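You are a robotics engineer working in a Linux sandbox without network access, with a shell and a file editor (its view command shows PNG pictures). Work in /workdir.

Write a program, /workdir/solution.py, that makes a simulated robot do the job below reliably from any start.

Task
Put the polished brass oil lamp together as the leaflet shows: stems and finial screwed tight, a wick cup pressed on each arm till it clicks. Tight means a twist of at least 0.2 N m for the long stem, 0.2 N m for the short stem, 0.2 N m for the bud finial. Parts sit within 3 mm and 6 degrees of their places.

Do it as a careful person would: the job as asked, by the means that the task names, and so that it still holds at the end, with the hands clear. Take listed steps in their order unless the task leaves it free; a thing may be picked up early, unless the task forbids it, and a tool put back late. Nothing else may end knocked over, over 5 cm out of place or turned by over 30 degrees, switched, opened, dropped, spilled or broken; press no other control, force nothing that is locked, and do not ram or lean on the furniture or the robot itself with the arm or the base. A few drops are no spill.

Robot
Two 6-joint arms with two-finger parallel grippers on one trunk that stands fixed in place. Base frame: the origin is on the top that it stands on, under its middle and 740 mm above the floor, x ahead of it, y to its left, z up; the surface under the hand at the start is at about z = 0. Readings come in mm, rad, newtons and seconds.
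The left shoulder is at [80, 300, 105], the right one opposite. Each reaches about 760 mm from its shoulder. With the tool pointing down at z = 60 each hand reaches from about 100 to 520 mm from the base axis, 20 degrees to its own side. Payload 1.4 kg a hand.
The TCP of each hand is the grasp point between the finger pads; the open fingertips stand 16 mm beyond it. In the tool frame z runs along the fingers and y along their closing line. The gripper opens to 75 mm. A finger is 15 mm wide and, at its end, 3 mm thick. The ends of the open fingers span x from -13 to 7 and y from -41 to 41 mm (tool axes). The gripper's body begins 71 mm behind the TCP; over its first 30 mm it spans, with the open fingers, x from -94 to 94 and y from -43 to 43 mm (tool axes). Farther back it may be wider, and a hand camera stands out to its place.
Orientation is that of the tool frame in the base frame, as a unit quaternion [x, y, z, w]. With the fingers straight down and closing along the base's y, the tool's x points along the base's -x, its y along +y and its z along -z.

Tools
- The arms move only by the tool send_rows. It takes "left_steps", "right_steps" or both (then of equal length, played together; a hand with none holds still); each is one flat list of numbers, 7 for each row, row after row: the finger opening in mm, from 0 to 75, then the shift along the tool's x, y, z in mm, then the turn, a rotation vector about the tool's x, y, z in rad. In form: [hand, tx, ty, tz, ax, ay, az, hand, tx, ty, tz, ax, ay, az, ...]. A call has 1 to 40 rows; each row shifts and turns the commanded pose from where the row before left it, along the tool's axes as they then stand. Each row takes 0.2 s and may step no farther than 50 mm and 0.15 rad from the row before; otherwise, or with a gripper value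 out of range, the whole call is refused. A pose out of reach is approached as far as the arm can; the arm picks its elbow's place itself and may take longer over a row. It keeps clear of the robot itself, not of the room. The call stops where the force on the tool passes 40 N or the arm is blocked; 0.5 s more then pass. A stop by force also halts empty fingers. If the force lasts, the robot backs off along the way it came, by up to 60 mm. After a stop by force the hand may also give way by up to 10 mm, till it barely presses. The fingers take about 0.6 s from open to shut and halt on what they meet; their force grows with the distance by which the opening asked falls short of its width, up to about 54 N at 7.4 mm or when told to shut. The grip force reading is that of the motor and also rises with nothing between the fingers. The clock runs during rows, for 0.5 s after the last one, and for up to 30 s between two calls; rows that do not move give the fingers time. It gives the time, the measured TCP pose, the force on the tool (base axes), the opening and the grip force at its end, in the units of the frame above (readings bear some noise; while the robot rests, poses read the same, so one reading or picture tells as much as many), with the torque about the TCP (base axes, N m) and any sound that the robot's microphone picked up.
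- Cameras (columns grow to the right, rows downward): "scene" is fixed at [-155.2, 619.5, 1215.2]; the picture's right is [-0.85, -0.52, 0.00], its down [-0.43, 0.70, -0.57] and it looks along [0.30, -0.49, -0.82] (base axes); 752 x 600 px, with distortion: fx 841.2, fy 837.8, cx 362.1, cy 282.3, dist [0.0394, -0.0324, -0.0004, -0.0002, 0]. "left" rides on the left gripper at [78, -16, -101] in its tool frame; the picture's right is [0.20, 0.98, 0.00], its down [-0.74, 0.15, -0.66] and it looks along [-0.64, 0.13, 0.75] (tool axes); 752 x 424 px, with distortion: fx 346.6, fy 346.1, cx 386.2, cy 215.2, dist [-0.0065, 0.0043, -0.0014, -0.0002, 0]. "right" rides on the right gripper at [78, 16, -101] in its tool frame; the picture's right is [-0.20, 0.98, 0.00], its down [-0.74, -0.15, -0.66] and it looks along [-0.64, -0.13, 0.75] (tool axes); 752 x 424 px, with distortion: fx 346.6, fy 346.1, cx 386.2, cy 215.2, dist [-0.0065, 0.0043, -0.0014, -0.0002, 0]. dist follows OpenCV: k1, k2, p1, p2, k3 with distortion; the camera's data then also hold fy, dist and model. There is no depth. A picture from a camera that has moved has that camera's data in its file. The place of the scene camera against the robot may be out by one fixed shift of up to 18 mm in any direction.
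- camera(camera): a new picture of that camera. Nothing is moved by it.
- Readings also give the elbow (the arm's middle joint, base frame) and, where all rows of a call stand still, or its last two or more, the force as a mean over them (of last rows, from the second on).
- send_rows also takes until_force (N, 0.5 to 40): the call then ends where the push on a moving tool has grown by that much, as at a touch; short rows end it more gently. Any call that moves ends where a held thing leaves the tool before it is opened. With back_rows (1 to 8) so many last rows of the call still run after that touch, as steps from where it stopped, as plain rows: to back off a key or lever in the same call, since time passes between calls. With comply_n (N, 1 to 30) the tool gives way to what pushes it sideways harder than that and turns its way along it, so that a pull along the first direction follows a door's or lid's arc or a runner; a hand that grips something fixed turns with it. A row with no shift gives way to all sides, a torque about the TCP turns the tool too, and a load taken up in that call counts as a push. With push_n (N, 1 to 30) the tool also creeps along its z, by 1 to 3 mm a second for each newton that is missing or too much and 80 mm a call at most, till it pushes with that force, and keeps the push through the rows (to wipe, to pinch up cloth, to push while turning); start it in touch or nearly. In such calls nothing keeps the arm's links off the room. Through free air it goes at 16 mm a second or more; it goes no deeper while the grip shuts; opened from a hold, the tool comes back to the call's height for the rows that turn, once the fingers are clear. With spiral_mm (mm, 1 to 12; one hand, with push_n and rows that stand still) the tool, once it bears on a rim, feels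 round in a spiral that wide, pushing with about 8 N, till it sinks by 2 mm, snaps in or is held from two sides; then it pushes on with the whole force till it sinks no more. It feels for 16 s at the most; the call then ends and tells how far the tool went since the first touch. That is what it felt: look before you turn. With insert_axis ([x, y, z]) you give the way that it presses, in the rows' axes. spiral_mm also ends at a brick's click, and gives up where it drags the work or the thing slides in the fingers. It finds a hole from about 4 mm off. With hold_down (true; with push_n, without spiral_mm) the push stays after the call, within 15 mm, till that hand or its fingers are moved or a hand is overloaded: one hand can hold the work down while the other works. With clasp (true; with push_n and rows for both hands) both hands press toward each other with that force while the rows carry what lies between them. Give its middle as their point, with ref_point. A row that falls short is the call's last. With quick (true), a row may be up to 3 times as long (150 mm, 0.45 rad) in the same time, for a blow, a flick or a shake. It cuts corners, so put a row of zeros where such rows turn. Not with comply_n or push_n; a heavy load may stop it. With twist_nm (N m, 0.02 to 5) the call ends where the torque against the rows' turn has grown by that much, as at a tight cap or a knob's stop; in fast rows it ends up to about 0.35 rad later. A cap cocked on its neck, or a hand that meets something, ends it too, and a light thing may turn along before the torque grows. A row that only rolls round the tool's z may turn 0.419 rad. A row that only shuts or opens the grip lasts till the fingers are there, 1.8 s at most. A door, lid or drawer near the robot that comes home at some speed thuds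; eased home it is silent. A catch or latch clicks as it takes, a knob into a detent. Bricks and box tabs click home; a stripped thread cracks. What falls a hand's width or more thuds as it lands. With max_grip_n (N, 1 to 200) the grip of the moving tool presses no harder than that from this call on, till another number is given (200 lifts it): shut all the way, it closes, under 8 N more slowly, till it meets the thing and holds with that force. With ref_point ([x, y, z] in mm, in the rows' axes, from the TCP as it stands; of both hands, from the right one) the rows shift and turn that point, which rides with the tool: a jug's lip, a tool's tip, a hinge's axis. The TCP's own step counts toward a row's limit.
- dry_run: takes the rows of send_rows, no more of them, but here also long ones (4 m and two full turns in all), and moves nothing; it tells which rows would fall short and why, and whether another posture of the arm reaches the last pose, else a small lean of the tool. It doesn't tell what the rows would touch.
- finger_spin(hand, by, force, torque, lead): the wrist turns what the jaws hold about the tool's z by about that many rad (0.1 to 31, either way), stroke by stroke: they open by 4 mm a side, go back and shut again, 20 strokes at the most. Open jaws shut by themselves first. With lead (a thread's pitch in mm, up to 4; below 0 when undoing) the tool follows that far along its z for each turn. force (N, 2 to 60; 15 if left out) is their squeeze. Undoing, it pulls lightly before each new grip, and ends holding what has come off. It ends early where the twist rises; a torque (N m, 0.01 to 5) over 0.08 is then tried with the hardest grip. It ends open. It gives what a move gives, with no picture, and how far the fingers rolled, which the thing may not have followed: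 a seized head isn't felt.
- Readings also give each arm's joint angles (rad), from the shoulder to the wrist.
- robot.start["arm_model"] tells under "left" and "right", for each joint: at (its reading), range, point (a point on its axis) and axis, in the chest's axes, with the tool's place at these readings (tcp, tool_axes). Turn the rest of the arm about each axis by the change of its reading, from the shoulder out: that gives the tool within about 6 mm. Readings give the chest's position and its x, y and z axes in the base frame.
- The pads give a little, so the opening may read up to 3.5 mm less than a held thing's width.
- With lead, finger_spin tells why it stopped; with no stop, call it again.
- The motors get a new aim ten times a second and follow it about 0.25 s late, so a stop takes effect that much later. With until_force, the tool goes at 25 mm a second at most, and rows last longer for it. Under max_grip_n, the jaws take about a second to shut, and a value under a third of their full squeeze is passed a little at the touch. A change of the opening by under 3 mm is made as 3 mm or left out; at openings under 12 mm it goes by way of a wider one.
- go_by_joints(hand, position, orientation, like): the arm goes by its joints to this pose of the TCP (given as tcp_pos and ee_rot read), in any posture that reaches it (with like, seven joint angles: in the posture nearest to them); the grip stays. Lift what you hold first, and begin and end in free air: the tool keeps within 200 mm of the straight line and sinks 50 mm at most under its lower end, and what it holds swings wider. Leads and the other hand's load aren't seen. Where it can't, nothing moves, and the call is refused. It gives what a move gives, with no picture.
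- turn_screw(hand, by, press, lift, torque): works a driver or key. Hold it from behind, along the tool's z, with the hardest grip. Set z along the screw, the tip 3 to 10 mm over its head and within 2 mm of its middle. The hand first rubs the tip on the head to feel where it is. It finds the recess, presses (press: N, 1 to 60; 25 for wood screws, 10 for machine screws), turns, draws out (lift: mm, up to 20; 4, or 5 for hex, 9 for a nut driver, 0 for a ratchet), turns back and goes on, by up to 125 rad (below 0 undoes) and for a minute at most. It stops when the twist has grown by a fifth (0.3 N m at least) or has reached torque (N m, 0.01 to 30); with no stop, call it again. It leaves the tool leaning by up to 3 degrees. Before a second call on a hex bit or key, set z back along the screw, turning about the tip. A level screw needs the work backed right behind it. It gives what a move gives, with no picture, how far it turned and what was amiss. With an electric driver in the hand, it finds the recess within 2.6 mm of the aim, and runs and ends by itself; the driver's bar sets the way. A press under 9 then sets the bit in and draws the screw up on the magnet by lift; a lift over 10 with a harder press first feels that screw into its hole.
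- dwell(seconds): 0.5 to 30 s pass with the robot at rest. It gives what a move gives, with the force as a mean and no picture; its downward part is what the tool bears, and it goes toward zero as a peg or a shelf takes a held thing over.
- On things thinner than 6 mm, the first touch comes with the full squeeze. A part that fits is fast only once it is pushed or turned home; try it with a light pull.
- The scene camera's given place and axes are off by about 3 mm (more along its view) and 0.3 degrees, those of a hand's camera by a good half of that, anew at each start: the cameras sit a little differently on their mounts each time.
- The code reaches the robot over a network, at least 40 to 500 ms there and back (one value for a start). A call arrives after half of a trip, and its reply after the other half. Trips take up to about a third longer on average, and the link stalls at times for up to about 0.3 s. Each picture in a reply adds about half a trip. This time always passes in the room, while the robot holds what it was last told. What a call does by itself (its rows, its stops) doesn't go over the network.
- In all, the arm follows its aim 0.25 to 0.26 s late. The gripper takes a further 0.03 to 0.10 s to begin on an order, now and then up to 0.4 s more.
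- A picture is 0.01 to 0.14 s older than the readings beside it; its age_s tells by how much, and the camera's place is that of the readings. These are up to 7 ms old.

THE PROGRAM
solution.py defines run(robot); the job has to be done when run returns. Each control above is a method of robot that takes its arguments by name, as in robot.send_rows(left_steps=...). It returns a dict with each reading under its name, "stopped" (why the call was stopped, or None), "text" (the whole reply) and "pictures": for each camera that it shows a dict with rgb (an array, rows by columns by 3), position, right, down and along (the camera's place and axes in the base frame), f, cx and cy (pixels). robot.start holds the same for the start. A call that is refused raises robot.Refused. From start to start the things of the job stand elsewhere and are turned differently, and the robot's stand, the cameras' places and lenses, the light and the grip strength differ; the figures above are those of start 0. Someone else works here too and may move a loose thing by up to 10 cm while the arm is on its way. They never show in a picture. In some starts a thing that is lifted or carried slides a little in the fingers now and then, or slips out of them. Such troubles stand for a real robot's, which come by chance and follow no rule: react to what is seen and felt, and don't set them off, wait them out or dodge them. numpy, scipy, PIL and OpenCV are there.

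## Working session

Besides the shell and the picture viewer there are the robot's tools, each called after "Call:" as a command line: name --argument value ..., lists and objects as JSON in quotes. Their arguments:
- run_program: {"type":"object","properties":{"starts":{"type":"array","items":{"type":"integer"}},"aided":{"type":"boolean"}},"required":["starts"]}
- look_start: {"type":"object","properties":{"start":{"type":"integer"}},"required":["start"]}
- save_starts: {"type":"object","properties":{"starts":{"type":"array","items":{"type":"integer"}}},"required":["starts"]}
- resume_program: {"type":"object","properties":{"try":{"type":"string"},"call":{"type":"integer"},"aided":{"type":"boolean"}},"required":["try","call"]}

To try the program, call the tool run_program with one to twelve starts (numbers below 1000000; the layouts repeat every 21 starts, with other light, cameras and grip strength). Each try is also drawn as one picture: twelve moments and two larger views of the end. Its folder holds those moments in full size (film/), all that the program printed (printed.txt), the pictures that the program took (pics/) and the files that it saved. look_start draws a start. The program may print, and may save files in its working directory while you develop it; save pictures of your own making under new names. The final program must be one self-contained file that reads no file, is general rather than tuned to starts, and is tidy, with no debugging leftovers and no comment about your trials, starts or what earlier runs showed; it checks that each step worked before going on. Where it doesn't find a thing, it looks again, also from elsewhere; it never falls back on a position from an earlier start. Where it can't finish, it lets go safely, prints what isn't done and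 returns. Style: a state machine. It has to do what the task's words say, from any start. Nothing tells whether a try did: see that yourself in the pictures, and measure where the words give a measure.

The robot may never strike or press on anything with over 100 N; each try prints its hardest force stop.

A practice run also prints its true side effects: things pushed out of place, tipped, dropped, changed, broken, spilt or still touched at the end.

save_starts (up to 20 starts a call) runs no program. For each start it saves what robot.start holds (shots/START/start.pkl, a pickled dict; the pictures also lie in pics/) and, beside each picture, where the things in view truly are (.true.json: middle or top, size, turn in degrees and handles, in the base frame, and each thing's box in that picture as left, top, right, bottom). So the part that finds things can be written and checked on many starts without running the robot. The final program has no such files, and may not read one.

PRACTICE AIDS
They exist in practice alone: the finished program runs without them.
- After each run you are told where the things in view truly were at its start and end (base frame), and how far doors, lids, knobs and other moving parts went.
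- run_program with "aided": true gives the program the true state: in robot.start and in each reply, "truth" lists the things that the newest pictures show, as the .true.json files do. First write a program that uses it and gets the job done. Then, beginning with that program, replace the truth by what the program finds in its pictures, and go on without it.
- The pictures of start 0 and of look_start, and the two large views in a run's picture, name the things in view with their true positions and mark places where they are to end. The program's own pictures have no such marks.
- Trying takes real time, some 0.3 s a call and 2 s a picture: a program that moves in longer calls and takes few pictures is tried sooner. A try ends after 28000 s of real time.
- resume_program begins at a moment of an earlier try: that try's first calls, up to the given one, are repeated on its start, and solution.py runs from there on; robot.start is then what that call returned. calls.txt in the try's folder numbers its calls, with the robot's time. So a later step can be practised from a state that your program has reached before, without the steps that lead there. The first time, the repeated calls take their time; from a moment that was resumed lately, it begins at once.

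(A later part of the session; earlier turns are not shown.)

```bash
cd /workdir && cat src/d_vision.py src/e_world.py
```

```text
# ------------------------------------------------------------------------------------------------------ vision

# score: share of the visible outline that lies on an edge; shown: share of the outline that is visible;
# twist, information and pull describe the part's shift and turn against the camera, about the point centre.
Fit = namedtuple("Fit", "score shown centre twist information pull")
NO_FIT = Fit(0.0, 0.0, None, None, None, None)


def sample(image, pixels):
    flat = np.ascontiguousarray(pixels, np.float32).reshape(len(pixels), -1, 2)
    values = cv2.remap(image, flat, None, cv2.INTER_LINEAR, borderMode=cv2.BORDER_REPLICATE)
    return values.reshape(pixels.shape[:-1] + image.shape[2:])


def disc(radius):
    return cv2.getStructuringElement(cv2.MORPH_ELLIPSE, (2 * int(radius) + 1,) * 2)


def grown(mask, radius):
    return cv2.dilate(mask.astype(np.uint8), disc(radius)) > 0


def shrunk(mask, radius):
    return cv2.erode(mask.astype(np.uint8), disc(radius)) > 0


def filled(polygons, shape):
    mask = np.zeros(shape, np.uint8)
    for polygon in polygons:
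        cv2.fillConvexPoly(mask, np.round(polygon * 16).astype(np.int32), 255, cv2.LINE_8, 4)
    return mask


def moved_by(T, fit):
    return shift(fit.twist[:3]) @ about(fit.centre, turn(fit.twist[3:])) @ T


class Picture:
    """An undistorted picture, with what is brass and what is table in it, and what of the robot is in the way."""

    def __init__(self, data, camera, hands):
        self.camera, self.hands = camera, hands
        self.focal, self.middle = np.array([data["f"], data.get("fy", data["f"])]), np.array([data["cx"], data["cy"]])
        self.shape = data["rgb"].shape[:2]
        lens = np.array([[self.focal[0], 0, self.middle[0]], [0, self.focal[1], self.middle[1]], [0, 0, 1]])
        maps = cv2.initUndistortRectifyMap(lens, np.array(data.get("dist", np.zeros(5)), float), None, lens,
                                           self.shape[::-1], cv2.CV_32FC1)
        self.rgb = cv2.remap(data["rgb"].astype(np.float32), *maps, cv2.INTER_CUBIC,
                             borderMode=cv2.BORDER_REPLICATE).clip(0, 255)
        red, green, blue = cv2.split(cv2.GaussianBlur(self.rgb, (0, 0), 0.7))
        gold = (green - blue) / (green + blue + 6)
        self.brass = np.clip((gold - 0.17) / 0.22, 0, 1) * (red > 0.95 * green)
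        gleam = (green > 190) & (cv2.morphologyEx(green, cv2.MORPH_TOPHAT, np.ones((13, 13))) > 20)
        self.brass[gleam & grown(self.brass > 0.8, 5)] = 1
        self.table = ((red - green) / (red + green + 6) > 0.115) & (gold < 0.2)

    def pixels(self, points):
        return self._project(apply(inverse(self.camera.pose), points))

    def _project(self, local):
        return local[..., :2] / np.maximum(local[..., 2:], 1e-3) * self.focal + self.middle

    def inside(self, pixels, border=3):
        return ((pixels >= border) & (pixels < np.array(self.shape[::-1]) - 1 - border)).all(-1)

    def at_height(self, pixel, height):
        """The point that a pixel shows if it lies at this height."""
        eye = self.camera.pose
        ray = eye[:3, :3] @ np.r_[(pixel - self.middle) / self.focal, 1]
        return origin(eye) + ray * (height - eye[2, 3]) / min(ray[2], -1e-3)

    def detail(self, point):
        """Pixels for a millimetre at a point."""
        return self.focal[0] / max(norm(point - origin(self.camera.pose)), 60)

    def hidden(self, points, slack=1.5):
        """Which points lie outside the picture or behind the robot."""
        eye = origin(self.camera.pose)
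        rays = points - eye
        nearest = eye + rays * np.clip(-rays[:, :2] @ eye[:2] / (norm(rays[:, :2]) ** 2 + 1e-9), 0, 1)[:, None]
        hidden = ~self.inside(self.pixels(points)) | (norm(nearest[:, :2]) < STAND[2, 2]) & (nearest[:, 2] < STAND[2, 4])
        for hand in self.hands:
            own = hand.camera is self.camera
            to_tool = inverse(hand.pose)
            start, ends = apply(to_tool, eye), apply(to_tool, points)
            for planes in hand_solids(hand.opening):
                room = (slack if own else 2 * slack) - planes[:, :3] @ start - planes[:, 3]
                rate = (ends - start) @ planes[:, :3].T + 1e-9
                enter = np.where(rate < 0, room / rate, 0).max(1, initial=0)
                hidden |= enter < np.where(rate > 0, room / rate, 1).min(1, initial=1)
            if not own:
                centres, radii = link_balls(forward(hand.joints)[1])
                balls = hand_balls(hand.side, hand.opening)
                balls = balls[balls[:, 2] < -100]
                centres = np.vstack([apply(hand.parent.pose, centres), apply(hand.pose, balls[:, :3])]) - eye
                along = np.clip(unit(rays) @ centres.T, 0, norm(rays)[:, None])
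                gaps = norm(unit(rays)[:, None] * along[..., None] - centres)
                hidden |= (gaps < np.r_[radii, balls[:, 3]]).any(1)
        return hidden

    def hulls(self, kind, pose):
        """For each convex piece the corners of its outline: in the part's frame and as pixels."""
        to_camera = inverse(self.camera.pose) @ pose
        found = []
        for piece in kind.pieces:
            local = piece @ to_camera[:3, :3].T + to_camera[:3, 3]
            ahead = local[:, 2] > 12
            if ahead.sum() >= 4:
                pixels = self._project(local[ahead])
                corners = cv2.convexHull(pixels.astype(np.float32), returnPoints=False)[:, 0]
                found.append((piece[ahead][corners], pixels[corners]))
        return found

    def cover(self, parts):
        return filled([pixels for part in parts for _, pixels in self.hulls(part.kind, part.pose)], self.shape)

    def outline(self, kind, pose):
        """Points of a part's outline in the world, and the outward direction of each in the picture."""
        hulls = self.hulls(kind, pose)
        step = np.clip(1.3 * self.detail(origin(pose)), 1.5, 4)
        points, normals = [np.zeros((0, 3))], [np.zeros((0, 2))]
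        for corners, pixels in hulls:
            sides = np.roll(pixels, -1, 0) - pixels
            ends = np.cumsum(norm(sides))
            at = np.arange(step / 2, ends[-1], max(step, ends[-1] / 400))
            side = np.searchsorted(ends, at)
            back = ((ends[side] - at) / norm(sides[side]))[:, None]
            points.append(corners[side] * back + np.roll(corners, -1, 0)[side] * (1 - back))
            normals.append(unit(sides[side, ::-1] * (1, -1)))
        points, normals = apply(pose, np.vstack(points)), np.vstack(normals)
        if len(points):
            beside = self.pixels(points) + 2.2 * normals
            outer = (sample(filled([pixels for _, pixels in hulls], self.shape), beside) < 100) | ~self.inside(beside, 0)
            points, normals = points[outer], normals[outer]
        return points, normals

    def edges(self, pixels, normals, reach):
        """How far along each normal the brass ends; nan where it doesn't within reach."""
        steps = np.arange(-np.ceil(reach) - 1.5, np.ceil(reach) + 1.6, 0.5)
        brass = sample(self.brass, pixels[:, None] + steps[:, None] * normals[:, None])
        drop = (brass[:, :-6] + brass[:, 2:-4] - brass[:, 4:-2] - brass[:, 6:]) / 2
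        best = (drop * (1 - 0.3 * (steps[3:-3] / reach) ** 2)).argmax(1)
        offsets = steps[3:-3][best]
        for _ in range(2):
            across = (offsets[:, None] + np.linspace(-2, 2, 9))[..., None]
            colours = np.sqrt(sample(self.rgb, pixels[:, None] + across * normals[:, None]) + 4)
            change = colours[:, 0] - colours[:, -1]
            share = np.einsum("nkc,nc->nk", colours - colours[:, -1:], change) / (norm(change)[:, None] ** 2 + 1e-3)
            offsets = offsets + np.clip(0.65 * (share.clip(0, 1).sum(1) - 4.5), -0.7, 0.7)
        return np.where(drop[np.arange(len(best)), best] > 0.25, offsets, np.nan)

    def _slopes(self, points, centre):
        """How the pixels of points follow a shift and a turn about centre."""
        eye = self.camera.pose
        local = apply(inverse(eye), points)
        rows = eye[:3, :2].T - local[:, :2, None] / local[:, 2:, None] * eye[:3, 2]
        rows = rows * self.focal[:, None] / local[:, 2:, None]
        return np.concatenate([rows, np.cross((points - centre)[:, None], rows)], -1)

    def _best_shift(self, pixels, normals, spread, tolerance):
        """The shift of a whole outline, likely under the covariance spread, that puts it best on the edges."""
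        span = [np.arange(-np.ceil(s), np.ceil(s) + 1) * tolerance for s in 3.5 * np.sqrt(np.diag(spread)) / tolerance]
        shifts = np.stack(grid(*span), -1)
        some = slice(None, None, 1 + len(pixels) // 100)
        at, across = pixels[some] + shifts[:, None], tolerance * normals[some]
        contrast = (sample(self.brass, at - across) - sample(self.brass, at + across)).mean(1)
        return shifts[np.argmax(contrast - 0.01 * (shifts @ np.linalg.inv(spread) * shifts).sum(1))]

    def fit(self, kind, pose, cov, others=None):
        """Fits a part's outline, given the covariance of its pose against the camera and what others cover."""
        centre = apply(pose, kind.height / 2 * Z)
        detail = self.detail(centre)
        points, normals = self.outline(kind, pose)
        if len(points) < 12:
            return NO_FIT
        shown = ~self.hidden(points)
        if others is not None:
            shown &= sample(others, self.pixels(points) + 2.5 * normals) == 0
        if shown.sum() < 12:
            return NO_FIT
        points, normals = points[shown], normals[shown]

        slopes = self._slopes(points, centre)
        common = slopes.mean(0)
        spread = common @ cov @ common.T + np.eye(2)
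        bending = np.einsum("ni,nij->nj", normals, slopes - common)
        reach = np.clip(2.5 * np.sqrt((bending @ cov * bending).sum(1).mean()), 2.5, 25)
        tolerance = max(1.5, reach / 3, np.sqrt(spread.max()) / 10)
        twist = cov @ common.T @ np.linalg.solve(spread, self._best_shift(self.pixels(points), normals, spread, tolerance))

        noise = np.hypot(0.4, 0.15 * detail)
        for reach in np.r_[np.geomspace(reach + tolerance, 2.5, 4), 2.5]:
            now = apply(shift(twist[:3]) @ about(centre, turn(twist[3:])), points)
            visible = ~self.hidden(now)
            offsets = self.edges(self.pixels(now), normals, reach)
            found = np.isfinite(offsets) & visible
            rows = np.einsum("ni,nij->nj", normals[found], self._slopes(now[found], centre + twist[:3]))
            wanted = offsets[found] + rows @ twist
            for width in (reach, reach / 2, max(2 * noise, reach / 4)):
                weights = 0.2 / max(noise, width / 3) ** 2 / (1 + ((wanted - rows @ twist) / width) ** 2) ** 2
                information, pull = rows.T * weights @ rows, rows.T * weights @ wanted
                twist = cov @ np.linalg.solve(np.eye(6) + information @ cov, pull)
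        if visible.sum() < 12:
            return NO_FIT
        score = (np.abs(wanted - rows @ twist) < 3 * noise).sum() / visible.sum()

        sight = centre - origin(self.camera.pose)
        floor = np.diag([(0.1 + 0.2 / detail) ** 2] * 3 + [0.004 ** 2] * 3)
        floor[:3, :3] += np.outer(sight, sight) * ((0.15 + 0.4 / detail) / (2 * kind.radius)) ** 2
        damping = np.linalg.inv(np.eye(6) + information @ floor)
        return Fit(score, shown.mean() * visible.mean(), centre, twist, damping @ information, damping @ pull)

    def marks(self, kind, pose):
        """From -1 to 1: whether the end of a part that faces the camera shows its dark hole or its pale wick."""
        facing = unit(origin(self.camera.pose) - origin(pose)) @ pose[:3, 2]
        wick = kind.name == "cup" and facing > 0
        points = apply(pose, circle(2, 17 if wick else kind.height * (facing > 0), 6))
        if abs(facing) < 0.35 or facing > 0 and (kind.screwed or kind.name == "foot") or self.hidden(points).any():
            return 0.4 * (kind.screwed or kind.name == "foot")
        around = sample(self.rgb, self.pixels(points.mean(0) + circle(8.5, 0, 8) @ pose[:3, :3].T))
        _, green, blue = sample(self.rgb, self.pixels(points)).T
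        if wick:
            return np.clip((np.median(blue / (green + 5)) - 0.62) / 0.12, -1, 1)
        return np.clip((0.68 - green.min() / (np.median(around[:, 1]) + 1)) / 0.2, -1, 1)

    def recognise(self, blob, others, kinds, dropped):
        """The part on the table that explains a blob of brass best, as (quality, kind, pose, shown). Only the
        kinds that have been dropped are likely to lie in an unusual way."""
        rows, columns = np.nonzero(blob)
        middle = np.array([columns.mean(), rows.mean()])
        half = 1.1 * max(np.ptp(rows), np.ptp(columns)) + 8
        zoom = 48 / half
        window = np.stack(np.meshgrid(np.arange(96), np.arange(96)), -1) / zoom + middle - half
        free = others == 0
        mine, brass, table = (sample(m.astype(np.float32), window)
                              for m in (blob, blob | (self.brass > 0.5) & free, self.table & ~blob & free))
        guesses = []
        for kind in kinds:
            for rest in kind.rests:
                lying = 0.1 < rest.tilt < 3
                for yaw in np.arange(24) * 15 * DEG if lying else [0] if kind.round else np.arange(12) * 6 * DEG:
                    pose = shift(rest.height * Z) @ spin("z", yaw) @ spin("y", rest.tilt)
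                    balance = apply(pose, kind.balance * Z)
                    place = self.at_height(middle, balance[2])
                    if not 0.6 < kind.size * self.detail(place) / (half - 8) < 3.5 - 1.5 * (not lying):
                        break
                    pose = shift(place - balance) @ pose
                    shape = filled([(p - middle + half) * zoom for _, p in self.hulls(kind, pose)], (96, 96))
                    left, top, width, height = cv2.boundingRect(shape)
                    if not width:
                        continue
                    shape = cv2.GaussianBlur(shape, (3, 3), 0)[top:top + height, left:left + width] / np.float32(255)
                    own, both, wrong = (cv2.matchTemplate(m, shape ** 2, cv2.TM_CCORR) for m in (mine, brass, table))
                    unseen = (shape ** 2).sum() - both - wrong
                    _, overlap, _, at = cv2.minMaxLoc(both / (both + mine.sum() - own + wrong + 0.2 * unseen))
                    found = self.at_height(middle + (np.array(at) - (left, top)) / zoom, balance[2])
                    pose = shift(found - place) @ pose
                    odd = 0 if rest is kind.usual_rest else 0.01 if kind in dropped else 0.13
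                    guesses.append((overlap - odd, overlap, odd, (kind, rest), pose))
        best, tried = (0.0, None, None, 0.0), Counter()
        for _, overlap, odd, (kind, rest), pose in sorted(guesses, key=lambda guess: -guess[0]):
            tried[kind, rest] += 1
            if overlap < 0.3 or len(tried) > 7 or tried[kind, rest] > (4 if kind in dropped else 2) or odd > 1.1 - best[0]:
                continue
            for wide in (1.0, 0.4):
                fit = self.fit(kind, pose, np.diag([4 * wide, 4 * wide, 2, 0.02, 0.02, 0.12 * wide]) ** 2, others)
                if fit.score > 0:
                    pose = moved_by(pose, fit)
            quality = (fit.score + np.sqrt(overlap)) / 2 + 0.1 * self.marks(kind, pose) - odd
            if quality > best[0]:
                best = (quality, kind, pose, fit.shown)
        return best


LEAFLET_WIDTH, LEAFLET_DEPTH, LEAFLET_HEIGHT, LEAFLET_LEAN = 420.0, 193.0, 265.0, 0.577


def resting_sigma(pose, across, yaw):
    """Uncertainty of a part on the table, given that of its place and its direction."""
    if 0.1 < tilt_of(pose) < 3:
        return [across, across, 0.7, 0.015, 0.015, yaw]
    return [across, across, 0.25, 0.002, 0.002, yaw]


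class World:
    """What the cameras have shown so far."""

    def __init__(self, robot):
        self.robot = robot
        self.belief = Belief()
        self.hands = {side: Hand(self.belief, side) for side in SIDES}
        self.scene_camera = None
        self.parts = []
        self.foot = None
        self.leads = []                 # places of brass that has not been recognised
        self.dropped = set()            # kinds of which one has fallen
        self.leaflet, self.leaflet_pixel, self.leaflet_evidence = None, None, -1.0
        self.scene_table = False        # which pixels of the scene picture have shown the table
        self.last_scene = None
        self.unseen = np.zeros((0, 3))  # places on the table that a search has still to look at

    def loose(self, kind=None):
        return [part for part in self.parts if not part.parent and part is not self.foot and kind in (None, part.kind)]

    def lamp(self, name=None):
        """The foot and what is on it."""
        return [part for part in self.parts if (part is self.foot or isinstance(part.parent, Part)) and name in (None, part.kind.name)]

    def forget(self, part):
        self.parts.remove(part)
        self.belief.remove(part)

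    def spread(self, frame, against, point):
        """Jacobian and covariance of one frame's pose against another, about a point."""
        jacobian = frame.jacobian(point) - against.jacobian(point)
        return jacobian, jacobian @ self.belief.cov @ jacobian.T

    def look(self, name):
        """Takes a picture and brings everything up to date. Returns the parts that were found in it."""
        data = self.robot.camera(camera=name)["pictures"][name]
        if name == "scene" and not self.scene_camera:
            pose = shift(data["position"])
            pose[:3, :3] = Rotation.from_matrix(np.c_[data["right"], data["down"], data["along"]]).as_matrix()
            self.scene_camera = Frame(self.belief, None, pose, [10, 10, 10, 0.006, 0.006, 0.006])
        picture = Picture(data, self.scene_camera if name == "scene" else self.hands[name].camera, list(self.hands.values()))
        if name == "scene":
            self.last_scene = picture
            self.scene_table = self.scene_table | picture.table | (picture.brass > 0.5)
        seen = self._track(picture) + self._discover(picture)
        if len(self.unseen):
            self.unseen = self.unseen[[not self._in_view(picture, place, 0.85, cover)
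                                       for cover in [picture.cover(self.lamp())] for place in self.unseen]]
        return seen

    def _in_view(self, picture, place, detail, cover):
        around = place + circle(25, 0, 6)
        return (picture.detail(place) > detail and self._steep(picture, place) and picture.inside(picture.pixels(place))
                and not picture.hidden(around).any() and not sample(cover, picture.pixels(around)).all())

    def _measure(self, picture, part, new=False):
        jacobian, cov = self.spread(part, picture.camera, part.centre)
        fit = picture.fit(part.kind, part.pose, 2 * cov, picture.cover(other for other in self.parts if other is not part))
        if part.sure and fit.score > 0.55 and fit.shown > 0.12:
            if new:
                part.loosen([60, 60, 0, 0, 0, 0])
            surprise = fit.twist @ np.linalg.pinv(cov, 1e-12) @ fit.twist
            trust = min(1.0, 12 / (6 + surprise))
            self.belief.update(jacobian, trust * fit.information, trust * fit.pull)
        return fit

    def _track(self, picture):
        def prominence(part):
            rim = apply(part.pose, circle(part.kind.radius, part.kind.height / 2, 8))
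            return part.kind.size * picture.detail(part.centre) * (0.1 + np.mean(~picture.hidden(rim)))

        seen = []
        for part in sorted(self.parts, key=lambda part: (not part.sure, -prominence(part))):
            detail = picture.detail(part.centre)
            if detail * part.kind.size < 10 or detail < 0.6 and picture.camera is not self.scene_camera:
                continue
            fit = self._measure(picture, part)
            if not part.parent:
                area = picture.cover([part]) > 0
                gone = fit.score < 0.5 and fit.shown > 0.3 and area.any() and picture.table[area].mean() > 0.4
                doubtful = fit.shown > 0.7 and (fit.score < 0.45 and detail > 1.1 if part.sure else detail > 1.1 * part.detail)
                if part is self.foot:
                    if gone:
                        part.put(None, part.local, resting_sigma(part.local, 35, 0.3))
                elif gone or doubtful and self._steep(picture, part.centre):
                    self.forget(part)
                    if not gone:
                        self.leads.append(part.centre)
                    continue
            if fit.score > 0.55 and fit.shown > 0.12:
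                seen.append(part)
        return seen

    @staticmethod
    def _steep(picture, point):
        return unit(origin(picture.camera.pose) - point)[2] > 0.33

    def _blobs(self, picture):
        """Patches of brass on the table that no known part explains, the largest first, with their places."""
        brass = (picture.brass > 0.5) & ~grown(picture.cover(self.parts), 3)
        count, labels, stats, middles = cv2.connectedComponentsWithStats(shrunk(grown(brass, 1), 1).astype(np.uint8))
        for label in 1 + np.argsort(-stats[1:, cv2.CC_STAT_AREA]):
            place = picture.at_height(middles[label], 10)
            reach = min(norm(place - origin(hand.parent.pose)) for hand in self.hands.values())
            if stats[label, cv2.CC_STAT_AREA] > 170 * picture.detail(place) ** 2 and reach < 770 and self._steep(picture, place):
                blob = labels == label
                if picture.table[grown(blob, 4) & ~grown(blob, 2)].mean() > 0.3:
                    borders = cv2.findContours(blob.astype(np.uint8), cv2.RETR_EXTERNAL, cv2.CHAIN_APPROX_NONE)[0]
                    yield cv2.drawContours(blob.astype(np.uint8), borders, -1, 1, -1) > 0, place

    def _discover(self, picture):
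        self.leads = [lead for lead in self.leads if not self._in_view(picture, lead, 0.9, picture.cover([]))]
        found = []
        for blob, place in self._blobs(picture):
            others = picture.cover(self.parts)
            if others[blob].mean() > 128:
                continue
            fitted = Counter(part.kind.name for part in self.parts if part.parent or part is self.foot)
            kinds = [kind for name, kind in KINDS.items() if fitted[name] < (5 if name == "cup" else 1)]
            quality, kind, pose, shown = picture.recognise(blob, others, kinds, self.dropped)
            if quality > 0.72 and shown > 0.4:
                found.append(self._add(picture, kind, pose, quality > 0.82 and shown > (0.6 if kind.size > 110 else 0.85)))
            elif (all(norm(place - lead) > 40 for lead in self.leads)
                  and all(norm((place - part.centre)[:2]) > part.kind.size / 2 + 10 for part in self.parts)):
                self.leads.append(place)
        return [part for part in found if part in self.parts]

    def _add(self, picture, kind, pose, clear):
        rest = min(kind.rests, key=lambda rest: abs(rest.tilt - tilt_of(pose)))
        part = Part(self.belief, kind, laid(pose, rest), resting_sigma(pose, 8, 0.1))
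        part.detail = picture.detail(part.centre)
        part.sure = clear and part.detail * kind.size > (38 if kind.size < 50 or kind.size > 110 else 48)
        for other in self.loose():
            twin = other.kind is kind and kind.name != "cup" and part.sure and other.sure
            if twin or norm((other.centre - part.centre)[:2]) < 0.8 * min(kind.radius, other.kind.radius):
                self.forget(other)
        self.parts.append(part)
        self.leads = [lead for lead in self.leads if norm((lead - part.centre)[:2]) > kind.size / 2 + 15]
        if part.sure:
            self._measure(picture, part, new=True)
            if kind.name == "foot":
                self.foot = part
        return part

    def on_table(self, points):
        """Which points the scene camera has seen to be well on the table."""
        pixels = self.last_scene.pixels(points)
        table = shrunk(grown(self.scene_table, 4), 12).astype(np.uint8)
        return self.last_scene.inside(pixels) & (sample(table, pixels) > 0)

    def find_leaflet(self):
        """Searches the last scene picture for the leaflet, and keeps the best find of all pictures."""
        def best(candidates, count):
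            poses = spin("z", candidates[:, 0] * DEG) @ shift(candidates[:, [1, 2, 0]] * (1, 1, 0))
            evidence = np.concatenate([self._leaflet_evidence(poses[i:i + 800]) for i in range(0, len(poses), 800)])
            order = np.argsort(-evidence)[:count]
            return candidates[order], poses[order[0]], evidence[order[0]]

        candidates = best(np.stack(grid(np.arange(-70, 71, 5), np.arange(380, 760, 14), np.arange(-560, 561, 40)), -1), 40)[0]
        for step in (1, 1, 0.5, 0.25):
            around = np.stack(grid([-2.5, 0, 2.5], [-12, -5, 0, 5, 12], [-20, 0, 20]), -1) * step
            candidates, pose, evidence = best((candidates[:, None] + around).reshape(-1, 3), 20)
        if evidence > self.leaflet_evidence:
            self.leaflet, self.leaflet_evidence = pose, evidence
            self.leaflet_pixel = self.last_scene.pixels(origin(pose))

    def leaflet_pose(self):
        """The middle of the leaflet's lower edge, with x pointing into it."""
        return shift(self.last_scene.at_height(self.leaflet_pixel, 0) - origin(self.leaflet)) @ self.leaflet

    def _leaflet_evidence(self, poses):
        """How well the leaflet's pale, leaning sheet at each pose stands out in the last scene picture."""
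        picture = self.last_scene
        across, up = np.linspace(-1, 1, 11) * (LEAFLET_WIDTH / 2 - 15), np.linspace(20, LEAFLET_HEIGHT - 20, 4)
        border = np.array([(0, y, 0, 0, -1) for y in across] + [(LEAFLET_HEIGHT, y, 1, 0, 1) for y in across[::2]]
                          + [(z, side * LEAFLET_WIDTH / 2, 1, side, 0) for z in up for side in (-1, 1)])
        z, y, free, out_y, out_z = border.T
        edge, outward = np.c_[LEAFLET_LEAN * z, y, z], 11 * np.c_[LEAFLET_LEAN * out_z, out_y, out_z]
        shown = ~picture.hidden(apply(poses, edge).reshape(-1, 3)).reshape(len(poses), -1)
        inner, outer = (picture.pixels(apply(poses, edge + sign * outward)) for sign in (-1, 1))
        pale = np.log(cv2.morphologyEx(picture.rgb[..., 2], cv2.MORPH_CLOSE, np.ones((5, 5))) + 10)
        step = np.clip((sample(pale, inner) - sample(pale, outer)) / 0.2, -0.3, 1)
        table = picture.table.astype(np.float32)
        return (shown * step * (1 - sample(table, inner)) * np.maximum(free, sample(table, outer))).mean(1)
```

```bash
cd /workdir && cat src/f_arm.py src/g_plan.py
```

```text
# ------------------------------------------------------------------------------------------------------ motion

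class Trouble(Exception):
    """A step did not go as planned."""


class Slipped(Trouble):
    """The held part has left the fingers."""


def part_balls(kind):
    """Balls (x, y, z, radius) that fill a part."""
    balls = []
    for radius, bottom, top in kind.cylinders:
        if radius > 25:
            size = (top - bottom) / 2 + 3
            balls += [(*p, size) for p in circle(radius - size + 2, (bottom + top) / 2, 18)]
            balls += [(*p, size) for p in circle(radius / 2, (bottom + top) / 2, 8)]
        else:
            count = int((top - bottom) / 18) + 1
            balls += [(0, 0, bottom + (top - bottom) * (i + 0.5) / count, radius) for i in range(count)]
    return np.array(balls)


def part_cylinders(kind, pose):
    """Upright cylinders (x, y, radius, bottom, top) round a part."""
    if tilt_of(pose) < 0.2:
        return [(*origin(pose)[:2], r, pose[2, 3] + bottom, pose[2, 3] + top) for r, bottom, top in kind.cylinders]
    balls = part_balls(kind)
    return [(x, y, r, z - r, z + r) for (x, y, z), r in zip(apply(pose, balls[:, :3]), balls[:, 3] + 1)]


def distances(points, others):
    return np.sqrt(np.abs((points ** 2).sum(-1)[..., None] - 2 * points @ others.T + (others ** 2).sum(-1)))


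class Room:
    """The obstacles that one arm has to keep clear of, as they stand now."""

    def __init__(self, arm, without=(), alone=False):
        world, self.arm = arm.world, arm
        self.things = np.array([c for part in world.parts if part not in without and part is not arm.load
                                for c in part_cylinders(part.kind, part.pose)]
                               + [(x, y, 30, 0, 30 if world.foot else 95) for x, y, _ in world.leads]).reshape(-1, 5)
        self.to_leaflet = inverse(world.leaflet_pose())
        self.other = None if alone else arm.other.balls(arm.other.hand.read, arm.other.opening, arm.other.load)

    def clearance(self, q, opening, load=None, low=False):
        """Least distance to any obstacle for each set of joint angles. With low, fingers may touch the table."""
        if len(q) > 200:
            return np.concatenate([self.clearance(q[i:i + 200], opening, load, low) for i in range(0, len(q), 200)])
        centres, radii = self.arm.balls(q, opening, load)

        def from_cylinders(cylinders):
            across = distances(centres[..., :2], cylinders[:, :2]) - cylinders[:, 2]
            up = np.maximum(cylinders[:, 3] - centres[..., 2:], centres[..., 2:] - cylinders[:, 4])
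            return np.where((across > 0) & (up > 0), np.hypot(across, up), np.maximum(across, up)).min(-1, initial=500)

        table, stand = centres[..., 2].copy(), from_cylinders(STAND) - 8
        table[:, LINK_BALLS:LINK_BALLS + 28] += 40 * low
        stand[:, :UPPER_ARM_BALLS] = 500
        own = norm(centres[:, LINK_BALLS:, None] - centres[:, None, :UPPER_ARM_BALLS]) - radii[:UPPER_ARM_BALLS]
        stand[:, LINK_BALLS:] = np.minimum(stand[:, LINK_BALLS:], own.min(-1))
        x, y, z = np.moveaxis(apply(self.to_leaflet, centres), -1, 0)
        leaflet = np.max([(LEAFLET_LEAN * z - x - 8) / np.hypot(1, LEAFLET_LEAN), np.abs(y) - LEAFLET_WIDTH / 2 - 15,
                          z - LEAFLET_HEIGHT - 10, x - LEAFLET_DEPTH], 0)
        gaps = np.min([from_cylinders(self.things), table, stand, leaflet], 0)
        if self.other:
            gaps = np.minimum(gaps, (distances(centres, self.other[0]) - self.other[1]).min(-1) - 30)
        return (gaps - radii).min(-1)

    def route(self, start, goal, rng):
        """Joint angles of the corners of a free path: the straight one, or the shortest over random postures."""
        arm = self.arm
        ends = np.array([start, goal])
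        at_ends = self.clearance(ends, arm.opening, arm.load)

        def free(q):
            needed = (at_ends - 2 + 35 * distances(q, ends)).min(1, initial=25)
            return self.clearance(q, arm.opening, arm.load) > needed

        def line_free(a, b):
            return free(np.linspace(a, b, 2 + int(norm((b - a) * JOINT_REACH) / 14))).all()

        if line_free(start, goal):
            return [goal]
        for count in (300, 1200):
            between = start + rng.uniform(-0.1, 1.1, (count, 1)) * (goal - start)
            poses = arm.pose_at(between)
            swing = between[:, 0] + rng.normal(0, 0.3, count)
            places = origin(arm.hand.parent.pose) + towards(swing) * rng.uniform(200, 450, (count, 1))
            nodes = np.vstack([
                between + rng.normal(0, 0.25, (count, 6)),
                arm.solve(shift(rng.normal(0, 50, (count, 3)) + 50 * Z) @ poses),
                arm.solve(shift(places + rng.uniform(80, 400, (count, 1)) * Z) @ attitude(swing, rng.uniform(0.2, 1.3, count)))])
            nodes = rng.permutation(nodes[slack(nodes) > 0.03])[:count]
            nodes = np.vstack([ends, nodes[free(nodes)][:count // 3]])
            cost = distances(nodes * JOINT_REACH, nodes * JOINT_REACH) + 20
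            checked = {}
            for _ in range(2 * count):
                before = dijkstra(cost, indices=1, return_predecessors=True)[1]
                if before[0] < 0:
                    break
                path = [0]
                while path[-1] != 1:
                    path.append(before[path[-1]])
                for a, b in zip(path, path[1:]):
                    if (a, b) not in checked:
                        checked[a, b] = line_free(nodes[a], nodes[b])
                    if not checked[a, b]:
                        cost[a, b] = cost[b, a] = 0
                        break
                else:
                    return list(nodes[path[1:]])
        raise Trouble("there is no free path")


def slack(q):
    """How far joint angles are from their nearest limit."""
    return (np.minimum(q - JOINT_MIN, JOINT_MAX - q)).min(-1)


class Arm:
    """Moves one arm. Joint angles are those of the readings, poses are true ones as far as they are known."""

    def __init__(self, robot, world, side):
        self.robot, self.world, self.side, self.hand = robot, world, side, world.hands[side]
        self.rng = np.random.default_rng(0)
        self.other = self.load = None
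        self.push = np.zeros(3)         # force that the hand is to put on what it touches
        self.heard = ""
        self.in_step = True             # whether the commanded pose is known exactly
        self.read(robot.start)
        self.opening = self.width
        self._restart()

    def read(self, reply):
        self.reply = reply
        q = np.array(reply[self.side + "_joint angles"])[[0, 1, 3, 4, 5, 6]] - (0, 0, 0, 0, np.pi / 2, 0)
        q[[0, 4, 5]] *= -SIDES[self.side]
        self.width = reply[self.side + "_gripper_width"]
        self.force = np.array(reply[self.side + "_contact_force"])
        self.torque = np.array(reply[self.side + "_wrist_torque"])
        self.hand.follow(q, round(self.width))

    def _restart(self):
        """Goes on from a command that equals the readings."""
        self.goal = self.sent = self.hand.read
        self.bias = np.zeros(6)

    def solve(self, pose):
        return backward(inverse(self.hand.parent.pose) @ pose) - self.hand.joints + self.hand.read

    def pose_at(self, q):
        return self.hand.parent.pose @ forward(q + self.hand.joints - self.hand.read)[0]

    @property
    def aim(self):
        return self.pose_at(self.goal)

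    def balls(self, q, opening, load):
        """Centres and radii of balls that fill the links, the hand and its load."""
        base = self.hand.parent.pose
        tool, joints = forward(q + self.hand.joints - self.hand.read)
        links, link_radii = link_balls(joints)
        balls = hand_balls(self.side, round(self.width if load else opening))
        if load:
            carried = part_balls(load.kind)
            balls = np.vstack([balls, np.c_[apply(load.local, carried[:, :3]), carried[:, 3]]])
        return apply(base, np.concatenate([links, apply(tool, balls[:, :3])], -2)), np.r_[link_radii, balls[:, 3]]

    def give(self, q, force):
        """How far the soft joints have to be commanded beyond q for the hand to exert a force."""
        return joint_torques(q, origin(forward(q)[0]), force) / STIFFNESS

    def carry(self, part):
        self.load, self.hand.mass = part, part.kind.mass if part else 0.0

    def send(self, path, **options):
        """Runs through joint angles, one row for each. Returns whether a stop asked for in options came."""
        force = self.push + 9.81 * self.hand.mass * Z
        commands = [self.sent]
        for q in path:
            q = np.clip(q + self.bias + self.give(q, force), JOINT_MIN, JOINT_MAX)
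            step = inverse(forward(commands[-1])[0]) @ forward(q)[0]
            count = 1 + int(max(norm(origin(step)) / 42, norm(turn_vector(step)) / 0.13))
            commands += list(np.linspace(commands[-1], q, count + 1)[1:])
        poses = forward(np.array(commands))[0]
        steps = inverse(poses[:-1]) @ poses[1:]
        rows = np.c_[np.full(len(steps), self.opening), origin(steps), turn_vector(steps)]
        self.goal, self.sent = path[-1], commands[-1]
        for first in range(0, len(rows), 40):
            reply = self.robot.send_rows(**{self.side + "_steps": rows[first:first + 40].ravel().tolist()}, **options)
            self.read(reply)
            self.other.read(reply)
            self.heard += str(reply.get("heard", ""))
            short = [key for key in reply if "out of reach" in key]
            if reply["stopped"] or short:
                return self._stopped(reply["stopped"] or str(reply[short[0]]), bool(options) and not short)
        if self.load and self.width < 6:
            raise Slipped(f"the {self.load.kind.title} slipped out of the fingers")
        return False

    def _stopped(self, reason, expected):
        self._restart()
        self.in_step = "now the measured" in reason
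        if "left the tool" in reason:
            raise Slipped(f"the {self.load.kind.title if self.load else 'part'} slipped out of the fingers")
        if not expected:
            raise Trouble(reason)
        return True

    def line(self, pose, step=12.0, swing=0.08, **options):
        """Goes straight to a pose."""
        start = self.aim
        move, twist = origin(pose) - origin(start), turn_vector(pose @ inverse(start))
        count = 1 + int(max(norm(move) / step, norm(twist) / swing))
        return self.through([shift(move * s) @ about(origin(start), turn(twist * s)) @ start
                             for s in np.arange(1, count + 1) / count], **options)

    def through(self, poses, **options):
        path = self.solve(np.array(poses))
        if slack(path).min() < -0.01:
            raise Trouble("a pose is out of reach")
        return self.send(path, **options)

    def settle(self, tolerance=1.0, tries=6, point=(0, 0, 0)):
        """Makes up for friction and sag until a point of the hand is where it is meant to be."""
        for attempt in range(tries):
            if norm((apply(self.aim, point) - apply(self.hand.pose, point)) * (1, 1, 0.6)) < tolerance:
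                break
            self.bias = np.clip(self.bias + (0.9 if attempt == 0 else 0.7) * (self.goal - self.hand.read), -0.06, 0.06)
            self.send([self.goal])

    def relax(self):
        """Takes the strain out of an arm that leans on something."""
        self.push, self.bias = np.zeros(3), np.zeros(6)
        self.send([self.hand.read])

    def grip(self, opening):
        if abs(opening - self.opening) > 2:
            self.opening = opening
            self.send([self.goal])

    def swing_to(self, q):
        """Goes straight to joint angles, starting and ending gently."""
        share = np.linspace(0, 1, 9)[:, None]
        poses = forward(self.goal + share * (q - self.goal))[0]
        steps = inverse(poses[:-1]) @ poses[1:]
        count = 2 + int(max(norm(origin(steps)).sum() / 28, norm(turn_vector(steps)).sum() / 0.085))
        share = np.cumsum(np.minimum(np.minimum(np.arange(count), np.arange(count)[::-1]) + 1, 3))
        self.send(self.goal + (share / share[-1])[:, None] * (q - self.goal))

    def travel(self, pose):
        """Goes to a pose round all obstacles."""
        goal = self.solve(pose)
        if slack(goal) < -0.01:
            raise Trouble("a pose is out of reach")
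        if norm(goal - self.goal) > 0.03:
            self.bias = self.bias * bool(self.load)
            for q in Room(self).route(self.goal, goal, self.rng):
                self.swing_to(q)

    def lift(self, height):
        self.line(shift(height * Z) @ self.aim)

    def resting(self, outward=25 * DEG):
        swing = outward * SIDES[self.side]
        return backward(shift(210 * towards(swing) + 260 * Z) @ attitude(swing, 45 * DEG))

    def park(self):
        self.travel(self.pose_at(self.resting()))
        if not self.in_step:
            self.in_step = True
            self.read(self.robot.go_by_joints(hand=self.side, position=list(self.reply[self.side + "_tcp_pos"]),
                                              orientation=list(self.reply[self.side + "_ee_rot"]),
                                              like=list(self.reply[self.side + "_joint angles"])))
            self._restart()


# ---------------------------------------------------------------------------------------------------- planning

# Where a part is gripped when it stands and when it lies (height on its axis), the opening that this reads as,
# and the best pitch of the fingers against its axis.
Grip = namedtuple("Grip", "standing lying width pitch")
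GRIPS = {
    "foot": Grip(55, 55, 7, 35), "dish": Grip(22, 15, 23.5, 35), "large": Grip(19, 13, 39.5, 35),
    "long": Grip(44, 6, 28.5, 62), "ring": Grip(26, 18, 24.5, 35), "small": Grip(18, 10, 28.5, 35),
    "short": Grip(36, 6, 26.5, 65), "star": Grip(23, 16, 23.5, 42), "finial": Grip(18, 6, 26.5, 68),
    "cup": Grip(20, 17, 35.3, 35),
}
PITCHES = np.arange(-175, 180, 10)
STANDOFF = 42.0

Grasp = namedtuple("Grasp", "cost arm pitch hold opening")      # hold: the pose of the part in the tool frame


class Seat(namedtuple("Seat", "base local depth")):
    """A part's pose on another part, and how far above that it comes free of the rod or peg."""

    @property
    def pose(self):
        return self.base.pose @ self.local


def open_width(kind):
    return GRIPS[kind.name].width + 22


def strain(room, poses, opening, least, low=False):
    """Cost of passing through each row of tool poses: it grows near joint limits and obstacles."""
    q = room.arm.solve(poses)
    spare = slack(q).min(1)
    cost, reached = np.full(len(q), np.inf), spare > 0.04
    if reached.any():
        gap = room.clearance(q[reached].reshape(-1, 6), opening, None, low).reshape(-1, q.shape[1]).min(1)
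        cost[reached] = np.where(gap > least, 3 * np.exp(-spare[reached] / 0.13) + 5 * np.exp(-gap / 10)
                                 + 0.15 * norm(q[reached, 0, 4:]), np.inf)
    return cost


def holds(kind, pitches, rest):
    """Poses of a resting part in the tool frame, for pitches of the fingers against its axis in degrees."""
    grip = GRIPS[kind.name]
    return inverse(shift((grip.standing if rest.tilt < 0.1 else grip.lying) * Z) @ attitude(0, np.asarray(pitches) * DEG))


def rest_of(kind, pose):
    return min(kind.rests, key=lambda rest: abs(rest.tilt - tilt_of(pose)))


def grasp_poses(kind, pose, pitches=PITCHES):
    """Tool poses that grip a resting part with the fingertips clear of the table, and their pitches."""
    rest = rest_of(kind, pose)
    if 0.1 < rest.tilt < 3:
        spins = np.array([0, np.pi])
    elif kind.name == "ring":
        spins = sum(grid((np.arange(5) + 0.5) * FIFTH, [-0.15, 0, 0.15]))
    else:
        spins = np.arange(24) * 15 * DEG
    spins, pitches = grid(spins, pitches)
    poses = laid(pose, rest) @ spin("z", spins) @ inverse(holds(kind, pitches, rest))
    down = poses[:, 2, 2] < -np.cos(56 * DEG)
    poses, pitches = poses[down], pitches[down]
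    lowest = apply(poses, np.c_[FINGER[:, 0], 0 * FINGER[:, 0], FINGER[:, 1]])[..., 2].min(1)
    return poses @ shift(np.maximum(0, 1 - lowest)[:, None] / poses[:, 2, 2:3] * Z), pitches


def with_standoff(poses):
    return np.stack([poses, shift(STANDOFF * Z) @ poses], 1)


def grasps(room, kind, pose):
    """The best way for an arm to pick up a resting part, for each pitch that allows it."""
    poses, pitches = grasp_poses(kind, pose)
    openings = open_width(kind) - np.array([0, 11])
    costs = np.array([strain(room, with_standoff(poses), opening, 1, low=True) + 2 * i for i, opening in enumerate(openings)])
    cost = costs.min(0)
    best = [np.argmin(np.where(pitches == pitch, cost, np.inf)) for pitch in np.unique(pitches[np.isfinite(cost)])]
    return [Grasp(cost[i], room.arm, pitches[i], inverse(poses[i]) @ pose, openings[costs[:, i].argmin()]) for i in best]


def best_fitting(room, kind, hold, seat, keyed):
    """The seat turned about its axis as suits the arm best, after the cost of that."""
    spins = np.arange(5) * FIFTH if keyed else np.arange(45) * 8 * DEG
    poses = seat.pose @ spin("z", spins)
    stages = [shift(height * Z) for height in (0, seat.depth + 25)] + [spin("z", -55 * DEG)] * kind.screwed
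    tools = poses[:, None] @ np.array(stages) @ inverse(hold)
    cost = strain(room, tools, GRIPS[kind.name].width + 14, -3 if kind.name != "cup" else 0)
    if kind.name == "cup":
        for i in np.flatnonzero(np.isfinite(cost)):
            q = room.arm.solve(tools[i, 0])
            cost[i] += 20 * max(0, -slack(q + room.arm.give(q, -32 * Z)))
    return cost.min(), seat._replace(local=seat.local @ spin("z", spins[cost.argmin()]))


def fitting_costs(arms, kind, seats):
    """For each arm and pitch that can bring a part to one of the seats, how hard that is."""
    costs = {}
    for arm in arms:
        room = Room(arm, alone=True)
        for pitch in PITCHES[(PITCHES > 10) & (PITCHES < (90 if kind.screwed else 60))]:
            cost = min(best_fitting(room, kind, holds(kind, pitch, kind.usual_rest), seat, False)[0] for seat in seats)
            if np.isfinite(cost):
                costs[arm, pitch] = cost + ((pitch - GRIPS[kind.name].pitch) / 15) ** 2
    return costs


def direct_grasps(rooms, kind, pose, costs):
    """The grasps after which a part can be fitted without being put down again, the best first."""
    found = [grasp._replace(cost=grasp.cost + costs[grasp.arm, grasp.pitch] - min(costs.values()))
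             for room in rooms for grasp in grasps(room, kind, pose) if (grasp.arm, grasp.pitch) in costs]
    return sorted(found, key=lambda grasp: grasp.cost)


def best_stroke(room, point, opening):
    """First and last direction and the pitch of the fingers for turning something at a point."""
    yaws = heading(point - origin(room.arm.hand.parent.pose)) + np.arange(-60, 61, 5) * DEG
    best = (0.0, None)
    for pitch in np.array([55, 60, 50, 65, 70]) * DEG:
        free = strain(room, (shift(point) @ attitude(yaws, np.full(len(yaws), pitch)))[:, None], opening, -2) < 9
        for a, b in np.flatnonzero(np.diff(np.r_[0, free, 0])).reshape(-1, 2):
            if yaws[b - 1] - yaws[a] > best[0] + 0.1:
                best = (yaws[b - 1] - yaws[a], (yaws[b - 1], yaws[a], pitch))
    if best[0] < 0.5:
        raise Trouble("there is no room to turn the hand")
    return best[1]


def segment_distance(points, a, b):
    along = np.clip((points - a) @ (b - a) / max((b - a) @ (b - a), 1e-6), 0, 1)
    return norm((points - a - along[..., None] * (b - a))[..., :2])


def free_spots(world, part, lane):
    """Places on the table where a part is out of the way of the others and of the lane that the lamp needs."""
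    spots = np.stack(grid(np.arange(140, 540, 25), np.arange(-550, 551, 25), [0]), -1).astype(float)
    gap = np.min([segment_distance(spots, a, b) - 95 for a, b in zip(lane, lane[1:])]
                 + [norm((spots - other.centre)[:, :2]) - other.kind.size / 2 for other in world.loose() if other is not part]
                 + [norm((spots - lead)[:, :2]) - 40 for lead in world.leads]
                 + [norm(spots[:, :2] - post[:2]) - 130 for post in STAND]
                 + [-apply(inverse(world.leaflet_pose()), spots)[:, 0]], 0) - part.kind.size / 2
    good = (gap > 25) & world.on_table(spots)
    return spots[good], gap[good]


def resting_poses(kind, spots, rest):
    """A part resting at each spot, turned in every direction: one row of poses for a spot."""
    yaws, signs = grid(np.arange(16) * np.pi / 8, [1, -1] if 0.1 < rest.tilt < 3 else [1])
    poses = spin("z", yaws) @ spin("y", signs * rest.tilt)
    return shift(spots[:, None] + rest.height * Z - poses[:, :3, 2] * (1, 1, 0) * kind.height / 2) @ poses


def best_put_down(world, arm, part, hold, lane, costs):
    """Cost and pose for putting a held part down: near by, or, given fitting costs, ready for a direct grasp."""
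    kind = part.kind
    rooms = [Room(each, [part], alone=True) for each in (arm, arm.other)]
    spots, gaps = free_spots(world, part, lane)
    poses, rough = [], []
    for rest in kind.rests:
        rows = resting_poses(kind, spots, rest)
        poses.append(rows.reshape(-1, 4, 4))
        cost = np.repeat(norm(spots - part.centre) / 300 + 3 * np.exp(-gaps / 30) + (rest is not kind.usual_rest), rows.shape[1])
        if costs:
            spare = np.max([slack(each.solve(with_standoff(poses[-1] @ flip @ inverse(holds(kind, pitch, rest))))).min(1)
                            - 0.1 * (extra - min(costs.values()))
                            for (each, pitch), extra in costs.items() for flip in spin("z", np.array([0, np.pi]))], 0)
            cost += 3 * np.exp(-np.maximum(spare, -0.3) / 0.13)
        rough.append(cost)
    poses, rough = np.concatenate(poses), np.concatenate(rough)
    tools = with_standoff(poses @ inverse(hold))
    spare = slack(arm.solve(tools)).min(1)
    usable = np.flatnonzero((spare > 0.06) & (tools[:, 0, 2, 2] < -np.cos(57 * DEG)))
    order = usable[np.argsort((rough + 3 * np.exp(-np.maximum(spare, 0) / 0.13))[usable])][:400]
    cost = rough[order] + strain(rooms[0], tools[order], open_width(kind), 4, low=True)
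    best = (np.inf, None)
    for i in np.argsort(cost)[:12 if costs else 1]:
        if costs and cost[i] < best[0]:
            cost[i] += min([grasp.cost for grasp in direct_grasps(rooms, kind, poses[order[i]], costs)] + [10])
        if cost[i] < best[0]:
            best = (cost[i], poses[order[i]])
    return best


def view_poses(room, point, distance, elevation, beyond):
    """Costs and tool poses from which the hand's camera sees a point, that many rad beyond the fingertips."""
    arm = room.arm
    bearing = heading(point - origin(arm.hand.parent.pose))
    yaw, down, far = grid(np.arange(-75, 76, 25) * DEG, elevation + np.arange(-24, 25, 8) * DEG,
                          distance * np.array([0.85, 1, 1.2, 1.5, 1.9]))
    tools = attitude(bearing + yaw, 52 * DEG - beyond - down)
    sight = tools[:, :3, :3] @ apply(spin("y", beyond), unit(-origin(arm.hand.camera.local)))
    tools = shift(point - sight * far[:, None] - apply(tools, origin(arm.hand.camera.local))) @ tools
    cost = strain(room, tools[:, None], arm.opening, 18)
    behind_post = [segment_distance(0 * Z, point * (1, 1, 0), eye * (1, 1, 0)) < 60 for eye in point - sight * far[:, None]]
    return cost + 4 * np.abs(np.log(far / distance)) + 3 * np.abs(down - elevation) + 5 * np.array(behind_post), tools
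```

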